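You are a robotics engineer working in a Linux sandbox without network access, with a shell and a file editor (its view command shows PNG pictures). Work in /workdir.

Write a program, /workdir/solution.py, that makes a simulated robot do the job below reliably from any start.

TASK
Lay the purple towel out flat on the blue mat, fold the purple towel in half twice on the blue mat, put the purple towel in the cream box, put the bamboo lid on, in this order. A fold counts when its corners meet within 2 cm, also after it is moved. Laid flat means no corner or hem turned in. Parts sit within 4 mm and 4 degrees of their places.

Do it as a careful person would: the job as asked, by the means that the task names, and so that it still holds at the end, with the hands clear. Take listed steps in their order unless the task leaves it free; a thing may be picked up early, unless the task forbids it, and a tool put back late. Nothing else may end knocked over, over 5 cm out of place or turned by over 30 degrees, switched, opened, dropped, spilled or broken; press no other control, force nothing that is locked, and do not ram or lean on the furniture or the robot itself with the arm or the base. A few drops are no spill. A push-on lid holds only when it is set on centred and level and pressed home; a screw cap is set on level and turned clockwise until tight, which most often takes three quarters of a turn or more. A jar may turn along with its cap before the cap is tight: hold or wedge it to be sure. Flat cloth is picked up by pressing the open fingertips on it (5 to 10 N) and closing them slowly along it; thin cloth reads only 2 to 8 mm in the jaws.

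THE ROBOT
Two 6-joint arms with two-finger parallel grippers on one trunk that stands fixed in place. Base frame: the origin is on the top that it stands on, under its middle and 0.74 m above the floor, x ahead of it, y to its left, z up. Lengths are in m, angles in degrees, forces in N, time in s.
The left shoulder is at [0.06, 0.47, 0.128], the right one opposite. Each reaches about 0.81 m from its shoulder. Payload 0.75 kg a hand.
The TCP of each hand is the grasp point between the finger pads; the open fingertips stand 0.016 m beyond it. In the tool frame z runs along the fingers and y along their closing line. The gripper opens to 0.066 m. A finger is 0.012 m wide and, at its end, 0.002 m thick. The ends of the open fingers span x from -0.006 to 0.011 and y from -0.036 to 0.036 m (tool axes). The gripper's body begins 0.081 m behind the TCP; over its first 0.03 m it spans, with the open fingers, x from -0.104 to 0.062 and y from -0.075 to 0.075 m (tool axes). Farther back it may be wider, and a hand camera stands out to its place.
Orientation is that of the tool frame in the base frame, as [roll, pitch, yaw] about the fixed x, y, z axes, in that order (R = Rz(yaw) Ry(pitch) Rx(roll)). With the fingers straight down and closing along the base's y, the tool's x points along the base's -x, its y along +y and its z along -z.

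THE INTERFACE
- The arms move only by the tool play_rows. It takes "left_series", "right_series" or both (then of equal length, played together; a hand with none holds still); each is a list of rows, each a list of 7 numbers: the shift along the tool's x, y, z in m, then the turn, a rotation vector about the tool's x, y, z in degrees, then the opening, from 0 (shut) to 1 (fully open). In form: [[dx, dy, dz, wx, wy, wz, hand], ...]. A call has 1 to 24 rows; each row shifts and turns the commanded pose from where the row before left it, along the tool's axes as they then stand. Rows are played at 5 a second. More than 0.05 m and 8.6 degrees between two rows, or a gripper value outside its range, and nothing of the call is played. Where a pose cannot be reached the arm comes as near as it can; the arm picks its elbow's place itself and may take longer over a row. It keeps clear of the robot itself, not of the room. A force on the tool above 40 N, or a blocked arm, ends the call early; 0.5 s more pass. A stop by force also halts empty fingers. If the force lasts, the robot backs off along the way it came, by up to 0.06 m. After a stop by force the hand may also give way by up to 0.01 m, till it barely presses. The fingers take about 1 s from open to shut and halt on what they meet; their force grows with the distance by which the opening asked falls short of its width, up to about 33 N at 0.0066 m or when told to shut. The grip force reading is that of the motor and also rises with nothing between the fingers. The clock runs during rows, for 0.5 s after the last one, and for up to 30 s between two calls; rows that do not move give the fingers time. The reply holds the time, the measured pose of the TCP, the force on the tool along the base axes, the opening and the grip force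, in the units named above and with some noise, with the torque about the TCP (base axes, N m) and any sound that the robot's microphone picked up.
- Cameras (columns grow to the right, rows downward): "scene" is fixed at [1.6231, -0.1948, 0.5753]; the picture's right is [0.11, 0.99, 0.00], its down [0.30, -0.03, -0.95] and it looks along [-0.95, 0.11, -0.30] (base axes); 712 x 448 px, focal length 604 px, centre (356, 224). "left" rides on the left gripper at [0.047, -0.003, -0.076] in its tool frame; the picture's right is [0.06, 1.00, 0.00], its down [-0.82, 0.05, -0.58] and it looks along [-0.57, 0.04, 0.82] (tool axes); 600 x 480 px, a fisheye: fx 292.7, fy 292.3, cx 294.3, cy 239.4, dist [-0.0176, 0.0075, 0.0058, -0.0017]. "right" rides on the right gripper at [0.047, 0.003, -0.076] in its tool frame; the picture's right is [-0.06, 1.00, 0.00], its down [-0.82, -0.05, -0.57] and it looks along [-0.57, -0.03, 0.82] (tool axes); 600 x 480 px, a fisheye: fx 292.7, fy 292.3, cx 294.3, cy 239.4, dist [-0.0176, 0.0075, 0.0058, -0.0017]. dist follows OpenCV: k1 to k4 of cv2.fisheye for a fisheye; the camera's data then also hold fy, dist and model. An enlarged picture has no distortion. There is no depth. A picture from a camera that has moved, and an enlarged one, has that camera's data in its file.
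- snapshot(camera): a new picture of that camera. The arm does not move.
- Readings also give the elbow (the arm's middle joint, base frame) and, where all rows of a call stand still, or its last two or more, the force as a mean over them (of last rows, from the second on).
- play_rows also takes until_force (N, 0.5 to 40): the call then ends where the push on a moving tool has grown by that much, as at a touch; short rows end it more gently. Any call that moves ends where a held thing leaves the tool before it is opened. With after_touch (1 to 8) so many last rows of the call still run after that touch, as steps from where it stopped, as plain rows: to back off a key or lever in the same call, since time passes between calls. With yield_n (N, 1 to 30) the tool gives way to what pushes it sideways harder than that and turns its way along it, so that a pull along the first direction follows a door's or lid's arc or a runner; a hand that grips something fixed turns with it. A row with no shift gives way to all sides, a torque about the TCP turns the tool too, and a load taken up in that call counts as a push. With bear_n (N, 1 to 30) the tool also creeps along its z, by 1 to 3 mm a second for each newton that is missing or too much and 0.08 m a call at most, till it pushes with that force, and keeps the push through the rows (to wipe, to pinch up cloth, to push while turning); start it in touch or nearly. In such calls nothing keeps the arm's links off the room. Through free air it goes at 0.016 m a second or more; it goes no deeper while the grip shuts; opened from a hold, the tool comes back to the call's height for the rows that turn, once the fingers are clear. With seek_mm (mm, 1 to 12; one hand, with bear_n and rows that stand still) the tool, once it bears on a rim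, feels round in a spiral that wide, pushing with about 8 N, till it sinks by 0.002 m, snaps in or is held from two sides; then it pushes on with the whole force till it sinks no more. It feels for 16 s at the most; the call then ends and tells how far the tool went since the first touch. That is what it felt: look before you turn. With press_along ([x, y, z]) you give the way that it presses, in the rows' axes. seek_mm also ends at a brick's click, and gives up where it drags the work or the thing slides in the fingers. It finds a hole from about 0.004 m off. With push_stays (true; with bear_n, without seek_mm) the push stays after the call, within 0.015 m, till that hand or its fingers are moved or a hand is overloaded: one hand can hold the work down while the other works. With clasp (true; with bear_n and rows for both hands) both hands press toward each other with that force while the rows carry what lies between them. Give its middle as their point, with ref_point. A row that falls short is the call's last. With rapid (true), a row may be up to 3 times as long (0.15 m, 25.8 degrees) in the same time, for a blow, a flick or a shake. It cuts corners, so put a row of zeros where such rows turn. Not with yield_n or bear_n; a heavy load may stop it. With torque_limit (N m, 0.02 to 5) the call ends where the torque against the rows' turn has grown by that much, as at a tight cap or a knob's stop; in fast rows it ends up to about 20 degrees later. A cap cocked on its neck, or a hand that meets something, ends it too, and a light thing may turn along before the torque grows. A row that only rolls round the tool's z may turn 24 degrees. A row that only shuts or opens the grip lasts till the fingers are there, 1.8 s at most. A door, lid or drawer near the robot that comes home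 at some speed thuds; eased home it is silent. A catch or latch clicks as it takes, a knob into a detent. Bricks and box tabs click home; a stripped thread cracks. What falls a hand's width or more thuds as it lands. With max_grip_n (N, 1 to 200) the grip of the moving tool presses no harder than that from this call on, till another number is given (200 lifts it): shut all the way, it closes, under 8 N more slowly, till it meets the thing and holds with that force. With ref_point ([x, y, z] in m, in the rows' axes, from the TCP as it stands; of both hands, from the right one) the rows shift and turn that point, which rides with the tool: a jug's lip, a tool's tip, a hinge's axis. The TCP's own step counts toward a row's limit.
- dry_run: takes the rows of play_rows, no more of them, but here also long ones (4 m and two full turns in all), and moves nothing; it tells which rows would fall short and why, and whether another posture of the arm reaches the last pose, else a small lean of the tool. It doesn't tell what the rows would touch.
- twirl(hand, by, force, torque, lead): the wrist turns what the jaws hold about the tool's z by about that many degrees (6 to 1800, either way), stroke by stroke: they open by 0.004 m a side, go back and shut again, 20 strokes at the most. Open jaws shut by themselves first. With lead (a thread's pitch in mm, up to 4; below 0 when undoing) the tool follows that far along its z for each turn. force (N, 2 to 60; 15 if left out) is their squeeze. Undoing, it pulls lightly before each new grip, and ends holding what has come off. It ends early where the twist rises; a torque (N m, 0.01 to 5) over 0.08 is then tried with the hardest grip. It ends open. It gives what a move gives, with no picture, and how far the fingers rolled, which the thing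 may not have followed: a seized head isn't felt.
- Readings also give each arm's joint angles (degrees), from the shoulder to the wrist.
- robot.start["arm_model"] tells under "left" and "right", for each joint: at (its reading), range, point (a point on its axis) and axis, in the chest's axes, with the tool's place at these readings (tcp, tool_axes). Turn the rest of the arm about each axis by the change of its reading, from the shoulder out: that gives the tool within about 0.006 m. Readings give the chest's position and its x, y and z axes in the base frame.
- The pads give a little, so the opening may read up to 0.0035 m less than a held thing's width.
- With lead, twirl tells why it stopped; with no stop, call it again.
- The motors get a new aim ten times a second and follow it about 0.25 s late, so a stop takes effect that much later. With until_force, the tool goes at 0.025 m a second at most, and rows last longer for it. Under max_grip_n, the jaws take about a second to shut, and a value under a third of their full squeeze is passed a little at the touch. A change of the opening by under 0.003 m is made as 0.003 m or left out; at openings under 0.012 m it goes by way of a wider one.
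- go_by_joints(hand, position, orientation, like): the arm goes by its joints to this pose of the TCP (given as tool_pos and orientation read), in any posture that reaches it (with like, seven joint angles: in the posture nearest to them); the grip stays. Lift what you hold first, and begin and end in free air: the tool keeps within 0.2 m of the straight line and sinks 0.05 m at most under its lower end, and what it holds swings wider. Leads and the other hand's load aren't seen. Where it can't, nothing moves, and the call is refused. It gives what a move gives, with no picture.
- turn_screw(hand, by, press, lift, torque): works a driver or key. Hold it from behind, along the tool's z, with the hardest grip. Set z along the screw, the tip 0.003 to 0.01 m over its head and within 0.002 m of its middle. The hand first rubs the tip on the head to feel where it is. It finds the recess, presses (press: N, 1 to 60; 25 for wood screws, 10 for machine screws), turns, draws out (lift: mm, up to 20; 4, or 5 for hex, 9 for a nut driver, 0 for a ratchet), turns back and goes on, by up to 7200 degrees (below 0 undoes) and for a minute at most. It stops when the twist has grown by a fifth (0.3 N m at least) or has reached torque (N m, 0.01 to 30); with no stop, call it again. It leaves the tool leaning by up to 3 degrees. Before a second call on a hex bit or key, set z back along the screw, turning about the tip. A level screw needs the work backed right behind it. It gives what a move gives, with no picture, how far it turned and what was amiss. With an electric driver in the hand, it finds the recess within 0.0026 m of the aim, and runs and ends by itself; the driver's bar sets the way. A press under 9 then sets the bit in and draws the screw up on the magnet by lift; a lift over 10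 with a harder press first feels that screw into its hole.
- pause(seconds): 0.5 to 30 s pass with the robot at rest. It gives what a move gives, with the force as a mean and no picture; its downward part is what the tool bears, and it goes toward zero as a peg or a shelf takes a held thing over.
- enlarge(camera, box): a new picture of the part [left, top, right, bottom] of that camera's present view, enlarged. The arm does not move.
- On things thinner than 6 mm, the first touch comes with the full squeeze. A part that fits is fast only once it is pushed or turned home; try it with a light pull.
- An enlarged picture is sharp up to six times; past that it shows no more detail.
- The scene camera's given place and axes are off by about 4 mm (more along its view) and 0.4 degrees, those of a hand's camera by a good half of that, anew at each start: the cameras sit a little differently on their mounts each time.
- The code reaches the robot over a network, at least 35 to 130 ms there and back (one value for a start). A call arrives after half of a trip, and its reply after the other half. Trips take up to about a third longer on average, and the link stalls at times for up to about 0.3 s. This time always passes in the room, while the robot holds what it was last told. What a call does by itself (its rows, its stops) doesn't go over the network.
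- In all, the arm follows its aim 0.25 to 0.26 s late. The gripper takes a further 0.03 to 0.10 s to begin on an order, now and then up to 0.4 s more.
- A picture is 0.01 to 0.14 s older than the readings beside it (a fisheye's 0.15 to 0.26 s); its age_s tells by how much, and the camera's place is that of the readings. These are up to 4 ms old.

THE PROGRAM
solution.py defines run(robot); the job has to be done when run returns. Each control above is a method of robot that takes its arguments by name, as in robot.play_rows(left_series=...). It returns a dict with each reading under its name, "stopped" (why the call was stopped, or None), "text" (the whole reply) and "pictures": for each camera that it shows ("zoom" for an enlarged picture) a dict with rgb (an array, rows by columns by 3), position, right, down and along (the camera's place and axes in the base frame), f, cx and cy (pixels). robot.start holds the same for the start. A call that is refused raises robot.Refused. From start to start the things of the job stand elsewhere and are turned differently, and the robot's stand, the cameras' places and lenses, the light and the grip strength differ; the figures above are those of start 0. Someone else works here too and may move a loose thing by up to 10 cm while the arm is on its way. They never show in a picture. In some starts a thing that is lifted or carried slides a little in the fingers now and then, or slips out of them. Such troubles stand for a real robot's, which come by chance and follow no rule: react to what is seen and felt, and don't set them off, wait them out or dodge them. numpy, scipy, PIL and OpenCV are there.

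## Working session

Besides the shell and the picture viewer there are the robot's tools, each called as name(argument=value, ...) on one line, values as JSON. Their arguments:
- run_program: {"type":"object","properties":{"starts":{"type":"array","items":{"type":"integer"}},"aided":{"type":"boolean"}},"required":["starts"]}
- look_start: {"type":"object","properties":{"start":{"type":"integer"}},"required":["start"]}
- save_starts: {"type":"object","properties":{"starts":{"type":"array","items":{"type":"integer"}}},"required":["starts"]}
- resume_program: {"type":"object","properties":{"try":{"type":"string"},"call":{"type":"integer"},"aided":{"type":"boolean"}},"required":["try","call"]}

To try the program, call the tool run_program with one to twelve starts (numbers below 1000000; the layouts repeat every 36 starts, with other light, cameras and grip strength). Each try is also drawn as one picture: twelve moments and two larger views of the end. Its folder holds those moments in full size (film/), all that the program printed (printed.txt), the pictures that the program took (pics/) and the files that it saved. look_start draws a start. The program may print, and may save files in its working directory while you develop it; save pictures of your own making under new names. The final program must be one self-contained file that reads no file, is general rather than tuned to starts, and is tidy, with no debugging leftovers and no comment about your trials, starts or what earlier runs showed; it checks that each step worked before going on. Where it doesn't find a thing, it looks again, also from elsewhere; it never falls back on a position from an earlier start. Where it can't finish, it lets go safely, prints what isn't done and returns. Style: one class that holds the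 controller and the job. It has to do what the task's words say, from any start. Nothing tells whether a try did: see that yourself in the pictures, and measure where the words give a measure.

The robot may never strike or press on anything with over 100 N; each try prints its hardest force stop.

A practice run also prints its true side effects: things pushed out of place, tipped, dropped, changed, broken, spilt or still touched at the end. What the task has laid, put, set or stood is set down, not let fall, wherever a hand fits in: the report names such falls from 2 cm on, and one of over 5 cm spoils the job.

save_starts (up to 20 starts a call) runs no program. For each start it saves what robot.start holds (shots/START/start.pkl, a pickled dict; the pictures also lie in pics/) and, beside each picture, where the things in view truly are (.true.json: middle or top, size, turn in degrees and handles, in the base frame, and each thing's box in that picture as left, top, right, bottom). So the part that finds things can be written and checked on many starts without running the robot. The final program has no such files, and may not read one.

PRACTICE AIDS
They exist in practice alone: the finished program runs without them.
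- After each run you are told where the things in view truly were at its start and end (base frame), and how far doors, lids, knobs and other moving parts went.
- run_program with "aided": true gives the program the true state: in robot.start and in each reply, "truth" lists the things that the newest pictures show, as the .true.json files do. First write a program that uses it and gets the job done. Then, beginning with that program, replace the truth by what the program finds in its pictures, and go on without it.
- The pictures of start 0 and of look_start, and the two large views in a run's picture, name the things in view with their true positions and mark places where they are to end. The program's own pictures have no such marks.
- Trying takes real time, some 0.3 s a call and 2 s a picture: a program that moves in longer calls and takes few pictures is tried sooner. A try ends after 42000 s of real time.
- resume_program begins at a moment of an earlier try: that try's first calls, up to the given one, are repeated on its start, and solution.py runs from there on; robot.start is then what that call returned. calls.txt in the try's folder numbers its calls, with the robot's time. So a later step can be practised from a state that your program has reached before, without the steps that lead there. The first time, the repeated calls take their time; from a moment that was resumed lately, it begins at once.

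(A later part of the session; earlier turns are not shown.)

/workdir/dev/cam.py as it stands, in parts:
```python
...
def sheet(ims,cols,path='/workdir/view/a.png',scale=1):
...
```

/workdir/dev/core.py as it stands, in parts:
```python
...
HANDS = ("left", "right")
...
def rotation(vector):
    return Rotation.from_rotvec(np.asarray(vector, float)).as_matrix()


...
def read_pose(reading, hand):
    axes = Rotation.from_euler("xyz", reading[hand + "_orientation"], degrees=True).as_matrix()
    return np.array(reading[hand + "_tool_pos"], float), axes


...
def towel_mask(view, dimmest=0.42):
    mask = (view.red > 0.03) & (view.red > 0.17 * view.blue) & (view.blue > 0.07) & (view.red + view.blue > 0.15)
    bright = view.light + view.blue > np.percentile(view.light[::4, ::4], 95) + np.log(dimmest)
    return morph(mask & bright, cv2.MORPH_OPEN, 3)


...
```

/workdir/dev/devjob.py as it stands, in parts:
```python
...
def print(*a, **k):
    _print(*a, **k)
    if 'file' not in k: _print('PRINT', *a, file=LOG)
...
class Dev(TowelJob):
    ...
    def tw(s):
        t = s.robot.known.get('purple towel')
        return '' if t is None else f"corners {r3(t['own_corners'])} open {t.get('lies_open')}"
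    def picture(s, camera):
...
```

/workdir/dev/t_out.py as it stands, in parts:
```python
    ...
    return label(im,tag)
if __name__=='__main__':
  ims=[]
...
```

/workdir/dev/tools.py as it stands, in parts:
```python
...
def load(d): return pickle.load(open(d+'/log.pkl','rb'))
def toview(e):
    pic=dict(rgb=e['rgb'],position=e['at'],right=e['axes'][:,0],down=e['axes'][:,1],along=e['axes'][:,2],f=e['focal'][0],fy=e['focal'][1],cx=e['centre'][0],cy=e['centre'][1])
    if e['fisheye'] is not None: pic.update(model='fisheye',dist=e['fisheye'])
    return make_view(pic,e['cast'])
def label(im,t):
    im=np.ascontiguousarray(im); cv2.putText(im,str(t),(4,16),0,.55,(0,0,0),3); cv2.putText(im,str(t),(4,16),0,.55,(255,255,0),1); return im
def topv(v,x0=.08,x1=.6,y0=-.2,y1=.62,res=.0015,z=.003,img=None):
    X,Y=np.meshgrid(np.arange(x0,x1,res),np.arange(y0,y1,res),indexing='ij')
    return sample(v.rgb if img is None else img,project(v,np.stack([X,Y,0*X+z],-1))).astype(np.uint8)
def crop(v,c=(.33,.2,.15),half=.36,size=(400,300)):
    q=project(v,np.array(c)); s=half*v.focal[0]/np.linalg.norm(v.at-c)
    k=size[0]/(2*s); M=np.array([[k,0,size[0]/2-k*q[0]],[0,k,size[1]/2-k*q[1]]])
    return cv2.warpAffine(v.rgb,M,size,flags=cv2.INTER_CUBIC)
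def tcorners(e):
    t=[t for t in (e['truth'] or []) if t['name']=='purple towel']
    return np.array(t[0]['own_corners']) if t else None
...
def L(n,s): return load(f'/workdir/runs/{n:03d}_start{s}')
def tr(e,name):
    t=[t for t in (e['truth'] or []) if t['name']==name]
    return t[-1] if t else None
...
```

View /workdir/view/a.png

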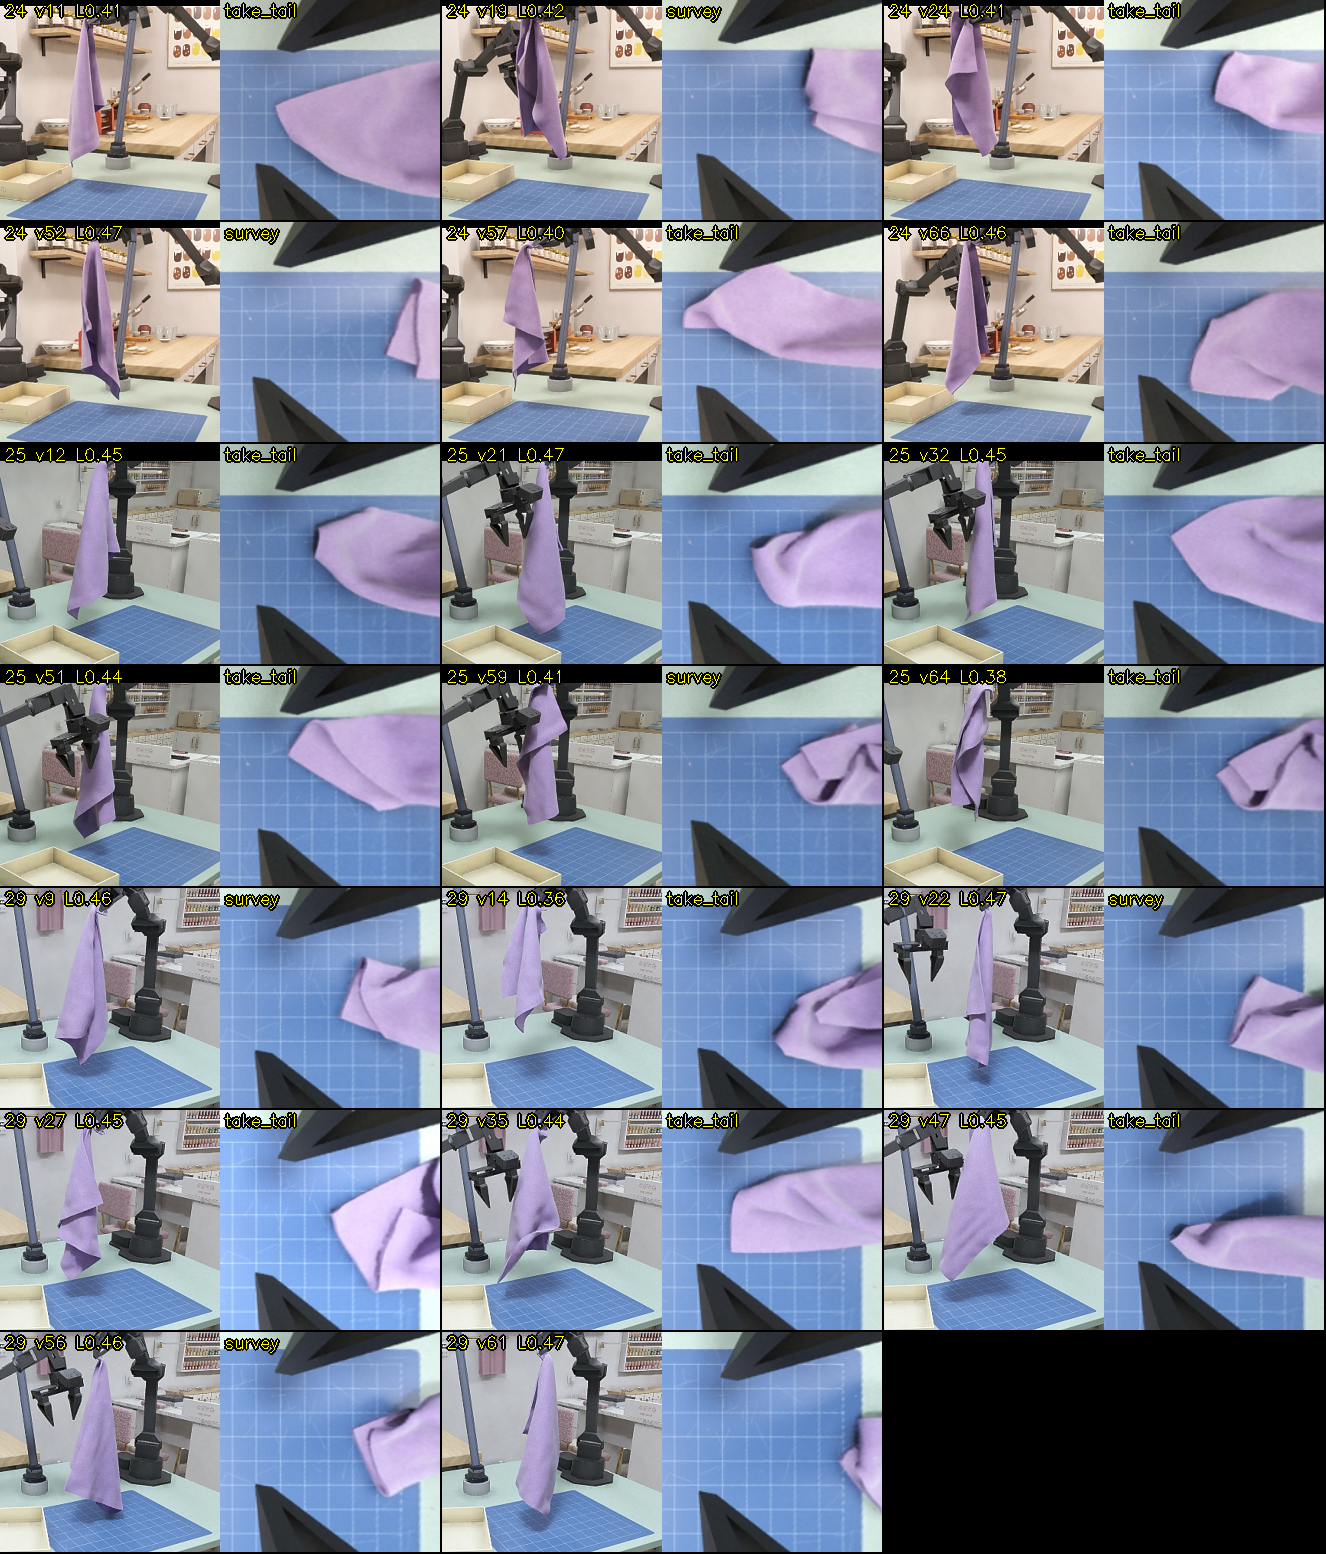

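```bash
cd /workdir; sed -n '/STEP put_in_box/,/STEP put_lid_on/p' runs/014_start27/log.txt | cut -c1-250; grep -h -A14 "STEP put_in_box" runs/01[012]_*/log.txt | grep " n7 " | cut -c1-200; python - <<'E'
exec(open('/workdir/dev/tools.py').read())
V,C=L(14,27)
ims=[]
for i in range(39,46):
    e=V[i]; v=toview(e)
    ims.append(label(cv2.resize(e['rgb'],(420,336)) if e['name']!='scene' else crop(v,(.33,-.12,.12),.22,(420,336)),f"{i} {e['name']} {e['step']}"))
for s,idx in ((24,(35,36,37,38)),(25,(48,49))):
    V,C=L(14,s)
    for i in idx:
        e=V[i]; v=toview(e)
        if e['name']=='scene': continue
        im=topv(v,x0=.12,x1=.624,y0=-.16,y1=.47,res=.0015); m=topv(v,x0=.12,x1=.624,y0=-.16,y1=.47,res=.0015,img=towel_mask(v)*255.)
        im=np.ascontiguousarray(im[:336,:420]); cs=cv2.findContours((m[:336,:420]>127).astype(np.uint8),cv2.RETR_LIST,cv2.CHAIN_APPROX_NONE)[0]; cv2.drawContours(im,cs,-1,(255,0,0),1)
        for p in tcorners(e): cv2.circle(im,(int((p[1]+.16)/.0015),int((p[0]-.12)/.0015)),3,(255,255,0),1)
        ims.append(label(im,f'{s} {i} {e["name"]}'))
sheet(ims,3)
E
```

```text
STEP put_in_box at #137 t201.7 v39
STEP find_box at #137 t201.7 v39
    #138 t204.8 w8 n10 |l [0.3057, 0.4206, 0.2602] [-178.4, -1.4, 179.9] F[6.1, -1.7, 3.2] o0.0659 g0.0 |r [0.2964, -0.1705, 0.3283] [179.9, -5.1, 166.6] F[-5.7, -6.8, -7.2] o0.0659 g0.1 
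    #140 look right v39 True [ 3.3  3.3 -2.3] [-2.2 -4.3  2.8] pose [  0.299  -0.167   0.311 -10.617  -0.609  -1.09 ] cpu 0.1
      fit [0.3172, -0.165, 0.0546] [-10.61, 0.47, -0.1] [0.94, 1.0, 0.97, 1.0]
      fit [0.32, -0.1658, 0.0535] [-10.65, 0.28, -0.05] [1.0, 1.0, 0.81, 1.0]
  BOX [0.32, -0.1658, 0.0535, -10.6539, 0.2805, -0.0503] lid None [('cream box', {'centre': [0.32, -0.164, 0.028], 'yaw': 79.0, 'tilt': 0}), ('bamboo lid', {'centre': [0.378, -0.419, 0.017], 'yaw': 90.0, 'tilt': 0})]
    #141 scene v40
    #142 t209.5 w6 n11 |r [0.2906, 0.0231, 0.0852] [166.5, -4.6, 179.6] F[6.1, 11.1, -0.4] o0.0659 g0.1 
    #144 look right v41 True [-0.4  2.8 -5.3] [-1.5 -5.7  5.5] pose [ 0.29   0.029  0.064  5.185 -0.176 12.033] cpu 0.1
    #145 t211.8 w3 n2 |r [0.2975, 0.0199, 0.0541] [165.3, -4.6, 177.6] F[0.8, 1.6, 3.6] o0.0659 g0.0 
    #146 t215.2 w32 n7 |r [0.3, 0.0269, 0.0332] [164.3, -4.5, 177.4] F[-1.6, -5.4, 8.6] o0.0086 g19.6 
    #147 t216.1 w13 n2 |r [0.2934, 0.0159, 0.0564] [169.0, -6.9, 177.7] F[-0.1, 0.5, -3.9] o0.008 g18.8 
    #148 t218.3 w25 n8 |r [0.29, 0.0809, 0.269] [153.7, 6.1, 174.9] F[0.0, 0.5, -5.7] o0.0077 g18.0 
    #149 t222.7 w57 n19 |r [0.3943, -0.1791, 0.2044] [-173.7, -1.1, 73.4] F[9.0, 8.5, 1.8] o0.0074 g17.7 
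    #151 scene v42
  MOVED? False [([0.32, -0.164, 0.028], 79.0)]
    #152 t225.4 w25 n4 |r [0.3221, -0.1657, 0.1109] [-174.4, 0.0, 73.7] F[7.3, 6.0, -0.3] o0.0074 g16.6 
    #154 scene v43
  MOVED? False [([0.32, -0.164, 0.028], 79.0)]
    #155 t227.8 w16 n2 |r [0.2948, -0.1568, 0.0665] [-174.7, -1.1, 73.7] F[1.2, 0.6, 3.8] o0.0074 g16.8 
    #156 t228.7 w10 n1 |r [0.2936, -0.1577, 0.0642] [-174.6, -1.0, 73.6] F[1.1, 1.3, 2.9] o0.0262 g0.0 
    #157 t229.7 w9 n2 |r [0.2872, -0.1589, 0.1134] [-173.9, 0.4, 73.5] F[0.8, -0.5, -4.6] o0.0262 g0.0 
STEP find_box at #157 t229.7 v44
    #158 t233.1 w12 n14 |l [0.2981, 0.4224, 0.2644] [-178.9, -1.6, 179.9] F[2.8, 0.3, -3.7] o0.0659 g0.0 |r [0.2985, -0.1619, 0.3399] [178.9, -5.3, 163.7] F[-6.3, -7.9, -7.7] o0.0659 g0.1 
    #160 look right v44 True [ 2.3  3.7 -2.7] [-2.2 -4.4  2.6] pose [  0.301  -0.158   0.321 -13.765  -0.409   0.252] cpu 0.1
      fit [0.317, -0.1652, 0.0548] [-10.71, 0.24, -0.05] [0.94, 1.0, 1.0, 1.0]
      fit [0.3199, -0.1659, 0.0532] [-10.68, 0.12, -0.05] [1.0, 1.0, 1.0, 1.0]
  BOX [0.3199, -0.1659, 0.0532, -10.6788, 0.1178, -0.0471] lid None [('cream box', {'centre': [0.32, -0.164, 0.028], 'yaw': 79.0, 'tilt': 0}), ('bamboo lid', {'centre': [0.378, -0.419, 0.017], 'yaw': 90.0, 'tilt': 0})]
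  INBOX corners [[0.265, -0.102, 0.008], [0.254, -0.098, 0.009], [0.253, -0.096, 0.015], [0.375, -0.144, 0.008]] open 0.25
STEP put_lid_on at #160 t234.1 v45
    #106 t158.1 w51 n7 |r [0.2943, -0.0685, 0.0226] [166.6, 5.0, -176.9] F[-0.4, -1.8, 9.1] o0.0119 g30.8 
    #219 t375.7 w38 n7 |r [0.2941, -0.0719, 0.0239] [163.7, -1.9, -175.9] F[-0.3, -0.6, 7.7] o0.0125 g31.8 
    #120 t198.1 w57 n7 |r [0.2916, 0.0138, 0.0272] [163.0, 2.5, -173.4] F[-0.6, 1.2, 9.2] o0.0126 g31.8 
```

View /workdir/view/a.png

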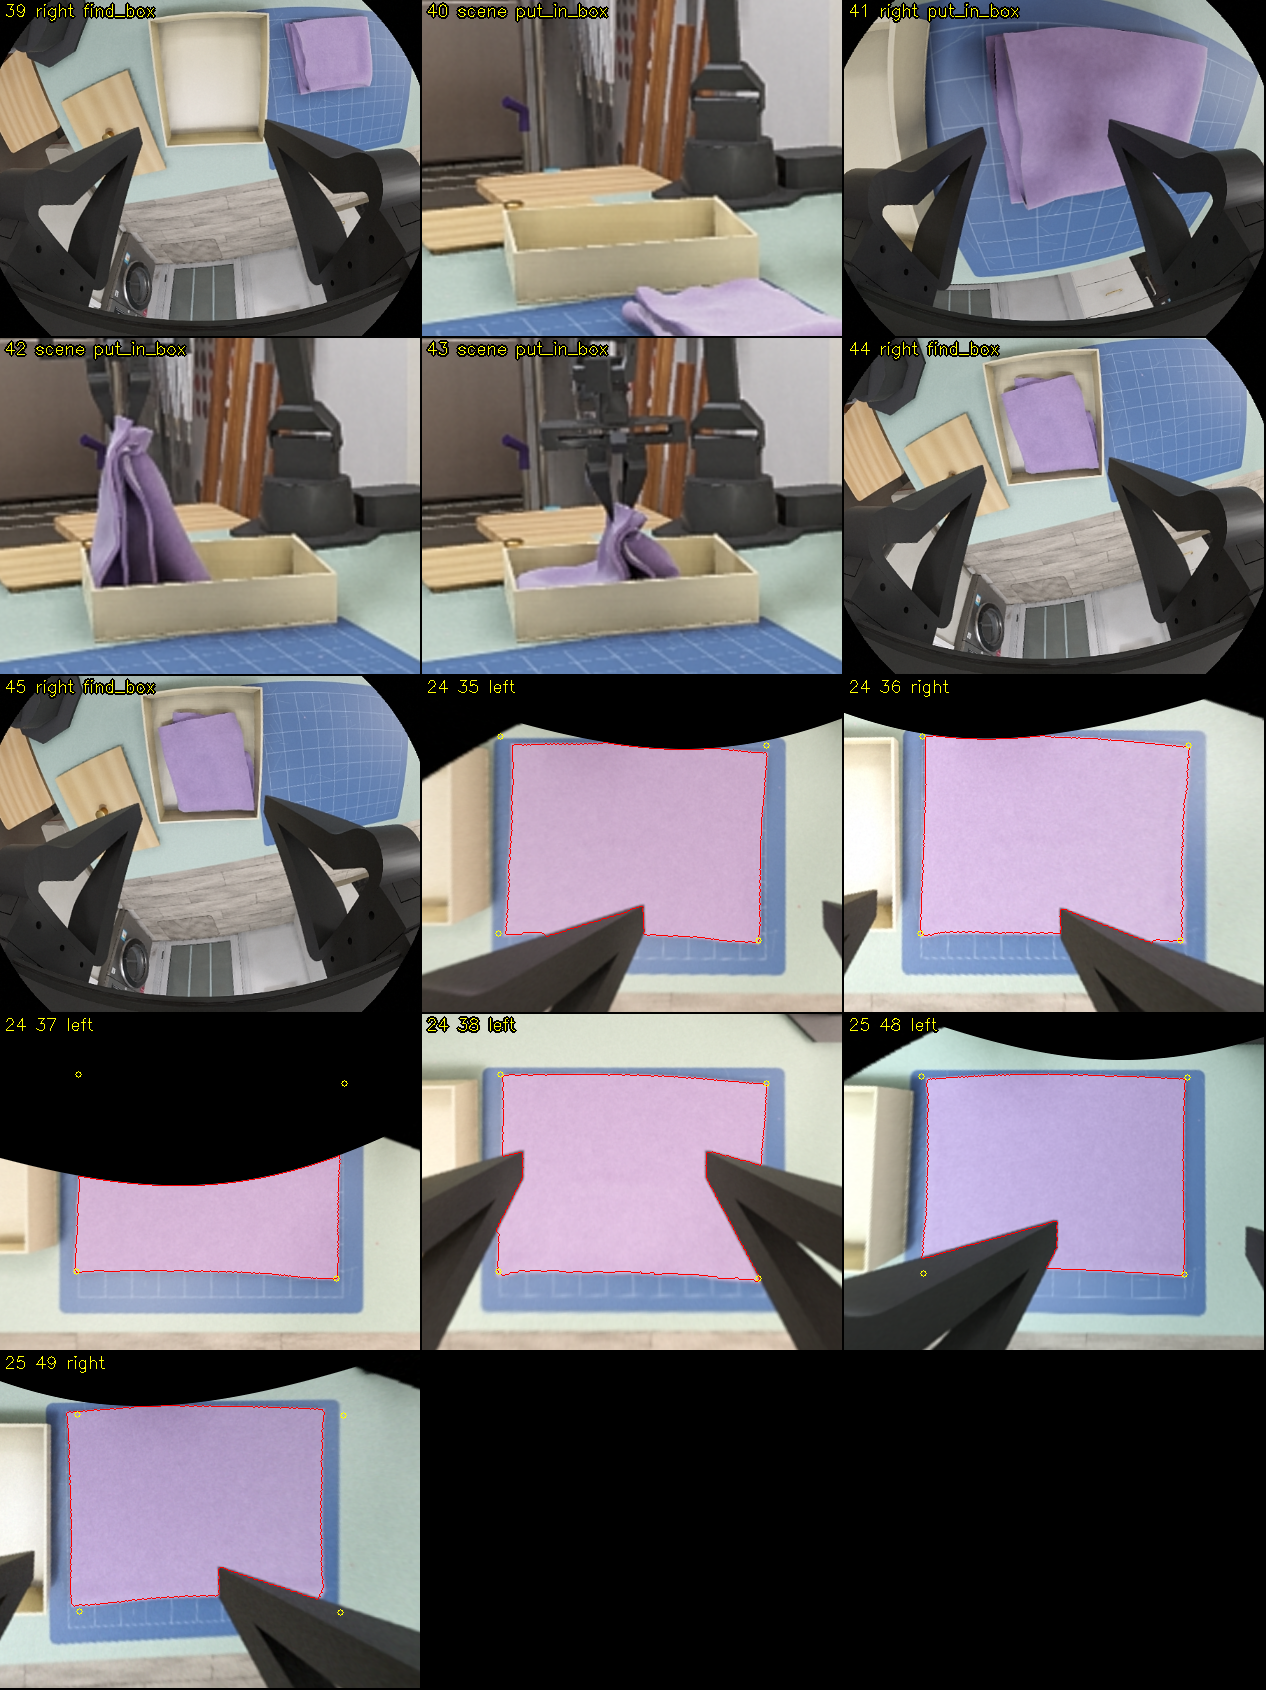

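```bash
cd /workdir; for s in 24 25; do echo == $s; grep " look " runs/014_start$s/log.txt | awk '{$1="";print}' | cut -c1-140 | sed -n '20,48p'; done; cat dev/e_cal.py | head -40; python - <<'E'
import pickle
s=pickle.load(open('/workdir/shots/0/start.pkl','rb'))
print(s['arm_model']['right'])
E
```

```text
== 24
 look right v26 True [2.2 0. 0.4] [-0.8 -1.3 2.5] pose [ 0.273 0.205 0.063 84.066 13.533 36.008] cpu 0.1
 look left v27 True [ 1. -0.8 -1.2] [ 1.6 -2.6 -1.7] pose [ 0.226 0.262 0.26 1.742 1.658 -0.591] cpu 0.1
 look left v28 True [ 0.3 -1.3 -1.5] [ 2. -1.9 -2.9] pose [ 0.458 0.288 0.068 -97.649 0.162 -0.009] cpu 0.2
 look left v30 True [-0.2 -0.9 -1.7] [ 1.9 -2.5 -1.4] pose [ 0.25 0.283 0.296 2.053 1.334 -0.655] cpu 0.1
 look right v31 True [-0.2 0.4 0.2] [-0.4 -0. 3.4] pose [ 0.23 -0.024 0.291 0.678 2.2 10.145] cpu 0.1
 look left v32 True [ 0.5 -1.2 -1.1] [ 1.8 -1.9 -3.1] pose [ 0.399 0.297 0.064 -106.915 -0.071 -0.191] cpu 0.1
 look right v33 False [-0.2 0.4 0.2] [-0.4 -0. 3.4] pose [ 0.298 -0.048 0.067 74.659 0.611 1.43 ] cpu 0.2
 look left v35 True [ 6.2 -0.4 -13.3] [ 2.7 -2.4 -1.6] pose [0.346 0.292 0.275 1.692 0.984 1.131] cpu 0.1
 look right v36 True [-1.7 1.7 1. ] [-0.7 -0.1 3.1] pose [ 0.309 -0.025 0.269 -0.445 6.032 10.418] cpu 0.2
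 look left v37 True [-1.2 -0.9 -2.9] [ 2. -2.3 -1.1] pose [ 0.449 0.189 0.307 0.569 10.681 -7.869] cpu 0.1
 look left v38 True [-2.9 -2.2 -4.5] [ 0.9 -3. -1.5] pose [ 0.21 0.131 0.284 -0.615 0.416 -0.909] cpu 0.1
 look left v39 True [-1.8 -1.5 -3.5] [ 1.9 -3.2 -2.9] pose [ 0.501 0.326 0.064 -93.433 1.082 0.474] cpu 0.1
 look right v40 True [0.8 0.9 2.5] [-0.2 -0.3 2.9] pose [ 0.499 -0.014 0.073 87.434 2.076 23.129] cpu 0.1
 look left v42 True [-1.8 0.6 -1.9] [ 2. -2.3 -1.5] pose [ 0.337 0.287 0.293 2.182 -1.011 0.268] cpu 0.1
 look right v43 False [0.8 0.9 2.5] [-0.2 -0.3 2.9] pose [ 0.31 -0.021 0.272 -0.362 4.846 9.038] cpu 0.2
 look left v44 True [-2. -2. -4.] [ 0.9 -2.9 -1.5] pose [ 0.205 0.133 0.292 0.199 1.454 -1.687] cpu 0.1
 look left v45 True [-0.5 -0.9 -1.9] [ 2.1 -2.3 -2.9] pose [ 0.49 0.318 0.066 -91.385 0.456 0.963] cpu 0.1
 look right v46 True [0.6 0.3 2.5] [ 0.1 -0.1 3.1] pose [ 0.49 -0.033 0.064 90.552 0.185 20.475] cpu 0.1
 look left v48 True [-2.1 0.8 -2.2] [ 2.1 -2.5 -1.5] pose [0.331 0.283 0.289 2.008 0.14 0.258] cpu 0.1
 look right v49 False [0.6 0.3 2.5] [ 0.1 -0.1 3.1] pose [ 0.308 -0.026 0.267 -0.216 4.949 9.333] cpu 0.2
 look left v50 True [-1.7 -1.7 -3.1] [ 0.7 -2.8 -1.5] pose [ 0.204 0.123 0.295 -0.006 1.098 -1.725] cpu 0.1
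 look left v51 True [-3.1 -3.8 -3.6] [ 0.7 -2.4 -2.4] pose [ 0.231 -0.035 0.064 49.631 -0.005 -1.119] cpu 0.1
 look right v53 True [0.9 0.4 0.9] [-0. 0.8 3.4] pose [ 0.268 0.008 0.171 79.896 -0.755 0.057] cpu 0.1
 look left v55 True [-0.4 1.9 0.6] [ 2.8 -1.4 -1.5] pose [ 0.308 0.414 0.296 1.089 -0.663 2.079] cpu 0.1
 look left v56 True [ 0.9 -0.8 -1. ] [ 1.8 -2.2 -3.3] pose [ 0.331 0.289 0.062 -66.175 1.512 -1.62 ] cpu 0.1
 look right v58 True [0.7 0.3 0.5] [-0.1 0.7 3.4] pose [ 0.273 0.006 0.18 79.088 0.398 0.81 ] cpu 0.1
 look right v59 True [1. 0.5 0.4] [-0.1 0.6 3.3] pose [ 0.283 0.06 0.061 87.77 0.484 2.086] cpu 0.1
 look left v60 True [ 0.8 -0.5 -1.3] [ 1.6 -2.6 -1.8] pose [0.226 0.278 0.256 2.25 0.733 0.417] cpu 0.1
 look left v61 True [ 1.3 -1.1 -1.5] [ 1.4 -2.4 -3.3] pose [ 0.257 0.274 0.066 -64.183 0.567 -1.219] cpu 0.1
== 25
 look left v24 True [0.4 2.3 0.2] [0.1 2.3 1.1] pose [ 0.221 0.284 0.259 -0.054 0.366 1.645] cpu 0.1
 look left v26 True [-0.1 -0.5 0.5] [-0.4 2.2 0.9] pose [ 0.285 0.314 0.29 -0.466 0.159 -0.573] cpu 0.1
 look right v27 True [ 1.3 5.3 -3.3] [-0.6 -3.3 -1.7] pose [ 0.263 -0.007 0.287 -1.35 5.932 13.135] cpu 0.1
 look left v29 True [ 0. -0.7 0.8] [-0.4 2.3 0.9] pose [ 0.285 0.317 0.29 0.051 -0.265 0.309] cpu 0.1
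 look right v30 True [ 1.8 5.5 -3.3] [-0.6 -3.2 -1.7] pose [ 0.26 -0.008 0.283 0.137 5.14 12.841] cpu 0.1
 look left v31 True [ 2.4 -1.9 -1.1] [-1.2 2.2 2.3] pose [ 0.437 0.385 0.061 66.361 1.206 -1.166] cpu 0.1
 look right v33 True [ 0.9 3.6 -4.9] [-0.9 -3.7 -1. ] pose [ 0.268 0.005 0.171 80.129 0.412 -0.271] cpu 0.1
 look right v34 False [ 0.9 3.6 -4.9] [-0.9 -3.7 -1. ] pose [ 0.273 0.132 0.059 85.35 1.979 20.009] cpu 0.2
 look left v35 True [ 0.6 1.9 -0. ] [0.1 2.3 1.1] pose [ 0.218 0.288 0.26 -0.461 0.404 1.924] cpu 0.1
 look left v36 True [ 2.2 2. -0.4] [0.1 2.2 2.3] pose [ 0.211 0.25 0.064 -50.95 0.956 -0.754] cpu 0.1
 look left v38 True [-6.4 -0.8 -3.3] [-0.2 1.2 0.6] pose [ 0.324 0.282 0.291 -2.675 1.606 -1.005] cpu 0.1
 look right v39 True [ 1.3 5.3 -3. ] [-0.8 -3.2 -1.8] pose [ 0.297 -0.029 0.293 -0.603 6.94 13.055] cpu 0.1
 look left v40 True [-0.7 -0.3 -2.7] [-2. 0.7 1.7] pose [ 0.518 0.329 0.066 -89.92 1.498 -2.12 ] cpu 0.1
 look right v41 True [-0.8 0.9 -3.8] [-2.7 -2.7 -0.6] pose [ 0.497 -0.041 0.067 88.61 0.599 18.638] cpu 0.1
 look left v43 True [-5.2 0.1 -2.4] [-0.3 1.4 0.9] pose [ 0.314 0.286 0.289 -1.005 -0.34 1.87 ] cpu 0.1
 look right v44 True [-3.8 14.9 -6.6] [-1.3 -4.3 -1.7] pose [ 0.293 -0.011 0.268 -1.169 6.784 10.412] cpu 0.2
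 look left v45 True [-0.6 -0.4 -3. ] [-2. 0.9 1.7] pose [ 0.499 0.325 0.072 -87.708 2.468 -2.285] cpu 0.1
 look right v46 True [-0.5 1.5 -5.1] [-2.8 -2.2 -0.6] pose [ 0.498 -0.03 0.076 91.51 -1.505 23.969] cpu 0.1
 look left v48 True [-10. -3.6 -4.5] [0.4 0.6 0.8] pose [ 0.313 0.283 0.287 -1.049 0.222 2.298] cpu 0.1
 look right v49 False [-0.5 1.5 -5.1] [-2.8 -2.2 -0.6] pose [ 0.297 -0.024 0.271 -0.484 5.235 9.493] cpu 0.2
 look left v50 True [ 3. 3.2 -1.4] [-0.8 2.4 0.9] pose [ 0.497 -0.025 0.081 -62.439 10.328 -23.372] cpu 0.1
 look right v52 True [ 1.2 3.5 -4.4] [-0.8 -3.6 -1. ] pose [ 0.27 0.009 0.177 78.977 1.671 2.352] cpu 0.1
 look right v53 True [-0.8 2.8 -4.8] [-0.6 -3.2 -0.2] pose [ 0.26 0.133 0.057 83.986 1.73 20.26 ] cpu 0.1
 look left v54 True [ 0.4 2.5 -0.1] [0.1 2.3 1.1] pose [0.221 0.279 0.259 0.854 0.588 1.576] cpu 0.2
 look left v56 True [-0.2 -0.1 0.2] [-0.3 2.2 0.9] pose [ 0.257 0.317 0.29 -0.352 0.18 -0.573] cpu 0.1
 look right v57 True [ 1.1 5.3 -3.9] [-0.4 -3.2 -1.9] pose [ 0.238 0.002 0.29 -1.767 4.548 11.756] cpu 0.2
 look left v58 True [3.1 3.6 1.3] [0.1 2.6 1.6] pose [ 0.355 0.026 0.07 -63.761 0.615 -0.532] cpu 0.1
 look right v60 True [ 0.7 3.6 -4.7] [-0.9 -3.6 -1. ] pose [ 0.266 0.005 0.169 80.815 0.326 -0.679] cpu 0.1
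 look left v62 True [ 0.3 -1.5 1. ] [-0.6 2.3 0.9] pose [ 0.269 0.349 0.29 -0.864 0.27 -0.478] cpu 0.1
def run(robot):
    b=Bot(robot)
    for h in SH:
        print(ik(h,*b.pose(h)),b.r[h+'_joint angles'])
        b.cmd[h]=(b.cmd[h][0],DOWN)
    m=np.array(b.thing('blue mat')['top'])
    b.go('right',[.33,-.35,.25],ori(0))
    L=[(.0,.05,.25,0,0),(.1,.05,.25,0,-20),(.1,.1,.1,0,0),(0,0,.05,0,0),(0,0,.05,-90,0),(0,-.12,.05,-90,20),(0,.1,.15,90,0),(-.1,.1,.03,0,0),(.1,-.05,.03,-45,15),(.05,.1,.3,-45,-10)]
    for dx,dy,z,yaw,t in L:
        p=m+[dx,dy,z]; R=ori(yaw,t); print(ik('left',p,R))
        b.go('left',p,R); b.snap('left')
    b.go('left',[.33,.4,.25],ori(0))
    Rr=[(.3,-.05,.25,45,0),(.3,-.02,.12,0,0),(.3,-.0,.09,90,0),(.3,.1,.05,90,25),(.45,.0,.09,0,25),(.42,.05,.04,50,30),(.3,.05,.25,60,25)]
    for x,y,z,yaw,t in Rr:
        p=np.array([x,y,z]); R=ori(yaw,t); print(ik('right',p,R))
        b.go('right',p,R); b.snap('right')
    b.go('right',[.36,-.25,.25],ori(0)); b.snap('right')
    l=np.array(b.thing('bamboo lid')['centre'])
    b.go('right',l+[.04,0,.2],ori(0)); b.snap('right')
    b.go('right',l+[0,0,.06],ori(0)); b.snap('right')
    b.save()
{'at': [-27.94, 1.75, 0.0, 89.64, -0.12, 90.19, -27.82], 'range': [[-175.0, 175.0], [-104.0, 70.0], [0.0, 0.0], [2.0, 178.0], [-175.0, 175.0], [-105.0, 126.0], [-175.0, 175.0]], 'point': [[0.06, -0.47, -0.048], [0.06, -0.47, 0.0], [0.06, -0.47, 0.0], [0.1207, -0.5022, 0.2981], [0.2973, -0.5958, 0.2932], [0.3856, -0.6427, 0.2908], [0.383, -0.6415, 0.1861]], 'axis': [[0.0, 0.0, 1.0], [0.4685, 0.8835, 0.0], [0.0, 0.0, 0.0], [0.4685, 0.8835, 0.0], [0.8832, -0.4683, -0.0242], [0.4684, 0.8835, -0.0021], [-0.0253, 0.0111, -0.9996]], 'slides': [False, False, False, False, False, False, False], 'tcp': [0.3807, -0.6405, 0.0912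], 'tool_axes': [[-0.9997, 0.0027, 0.0245], [0.0029, 0.9999, 0.011], [-0.0245, 0.0111, -0.9996]]}
```

```bash
cd /workdir; cat > dev/t_ekf.py <<'E'
exec(open('/workdir/dev/tools.py').read())
import json
def model(s,h): return pickle.load(open(f'/workdir/shots/{s}/start.pkl','rb'))['arm_model'][h]
def jac(m,q,tcp,axes,cam):
    R=np.eye(3); t=np.zeros(3); cols=[]; grav=[]
    for at,p,a,qi in zip(m['at'],m['point'],m['axis'],q):
        p=R@(np.array(p)+[0,0,.128])+t; a=R@np.array(a)
        if np.linalg.norm(a)<.5: continue
        cols.append(np.r_[np.cross(a,tcp-p),a]); grav.append(np.cross(tcp-.1*axes[:,2]-p,[0,0,-1])@a)
        S=rotation(a*np.radians(qi-at)); R=S@R; t=S@(t-p)+p
    J=np.array(cols).T
    base=np.r_[np.eye(3),np.zeros((3,3))]
    camrot=np.array([np.r_[np.cross(a,tcp-cam),a] for a in axes.T]).T
    camsh=np.r_[axes,np.zeros((3,3))]
    return dict(J=J,G=J*np.array(grav),base=base,camrot=camrot,camsh=camsh,rot=np.r_[np.zeros((3,3)),np.eye(3)],trot=np.r_[np.zeros((3,3)),axes])
def data(n,s):
    V,C=L(n,s); out={h:[] for h in HANDS}; last={h:None for h in HANDS}
    for i,e in enumerate(V):
        h=e['name']
        if h=='scene': continue
        err=e['error'][h]
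        if last[h] is not None and np.allclose(err,last[h]): continue
        last[h]=err
        t=tr(e,'purple towel'); 
        if t and t.get('lies_open',0)>.7: continue
        tcp,axes=read_pose(e['reading'],h)
        out[h].append((i,jac(model(s,h),e['reading'][h+'_joint angles'],tcp,axes,tcp+axes@[.047,0,-.076]),err))
    return out
SIG=dict(J=.03,G=.05,base=.01,camrot=.005,camsh=.002,rot=.02,trot=.02)
W=np.repeat([1/.001,1/.003],3)
if __name__=='__main__':
  D={(n,s):data(n,s) for n,ss in ((14,(24,25,27,28,29)),(12,(18,19,20,21))) for s in ss}
  for keys in (['base','rot'],['J','base'],['J','base','camrot','camsh'],['J','G','base','camrot','camsh'],['J','G','base','camrot','camsh','rot']):
    res=[];TH=[]
    for k,d in D.items():
        for h in HANDS:
            if len(d[h])<8: continue
            A=np.array([np.hstack([j[x]*SIG[x] for x in keys])*W[:,None] for i,j,e in d[h]]); b=np.array([e*W for i,j,e in d[h]])
            for o in range(len(b)):
                m=np.arange(len(b))!=o; a=A[m].reshape(-1,A.shape[2])
                th=np.linalg.solve(a.T@a+np.eye(a.shape[1]),a.T@b[m].ravel()); res.append((A[o]@th-b[o])/W)
            TH.append(th*np.concatenate([[SIG[x]]*d[h][0][1][x].shape[1] for x in keys]))
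    res=np.abs(res)*np.repeat([1000,57.3],3)
    print(keys,len(res),'\n med',np.median(res,0).round(2),'p90',np.percentile(res,90,axis=0).round(2))
    print(' th sd',np.std(TH,0).round(3),'\n mean',np.mean(TH,0).round(3))
E
python dev/t_ekf.py
```

```text
['base', 'rot'] 344 
 med [0.91 0.79 0.82 0.24 0.33 0.38] p90 [3.58 3.35 2.35 0.88 0.91 1.19]
 th sd [0.002 0.004 0.002 0.028 0.036 0.047] 
 mean [ 0.     0.    -0.     0.004 -0.012 -0.002]
['J', 'base'] 344 
 med [0.42 0.51 0.63 0.09 0.09 0.08] p90 [1.94 1.68 1.97 0.26 0.3  0.24]
 th sd [0.011 0.008 0.007 0.043 0.022 0.049 0.005 0.004 0.002] 
 mean [ 0.006 -0.001 -0.002 -0.018  0.003  0.008  0.    -0.001 -0.   ]
['J', 'base', 'camrot', 'camsh'] 344 
 med [0.41 0.4  0.67 0.07 0.08 0.07] p90 [1.83 1.66 1.91 0.29 0.26 0.19]
 th sd [0.011 0.007 0.005 0.042 0.021 0.048 0.004 0.004 0.003 0.003 0.002 0.001 0.001 0.001 0.001] 
 mean [ 0.005 -0.    -0.002 -0.017  0.005  0.008  0.    -0.001  0.    -0.001 -0.002 -0.     0.    -0.     0.001]
['J', 'G', 'base', 'camrot', 'camsh'] 344 
 med [0.41 0.37 0.63 0.07 0.07 0.06] p90 [1.8  1.58 2.06 0.3  0.27 0.18]
 th sd [0.011 0.009 0.008 0.042 0.021 0.048 0.    0.014 0.03  0.031 0.019 0.001 0.004 0.004 0.003 0.003 0.002 0.001 0.001 0.001 0.001] 
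 mean [ 0.005  0.003 -0.006 -0.017  0.004  0.007  0.    -0.004  0.007  0.021  0.007  0.     0.    -0.001  0.    -0.002 -0.003  0.     0.    -0.     0.001]
['J', 'G', 'base', 'camrot', 'camsh', 'rot'] 344 
 med [0.42 0.36 0.61 0.05 0.05 0.04] p90 [1.63 1.48 1.99 0.23 0.25 0.16]
 th sd [0.011 0.008 0.008 0.04  0.022 0.044 0.    0.01  0.034 0.028 0.024 0.001 0.004 0.004 0.002 0.003 0.002 0.001 0.001 0.001 0.001 0.005 0.007 0.013] 
 mean [ 0.005  0.002 -0.006 -0.015  0.005  0.001  0.    -0.003  0.004  0.02   0.002  0.     0.    -0.001 -0.    -0.    -0.002  0.     0.     0.     0.001  0.002 -0.001  0.007]
```

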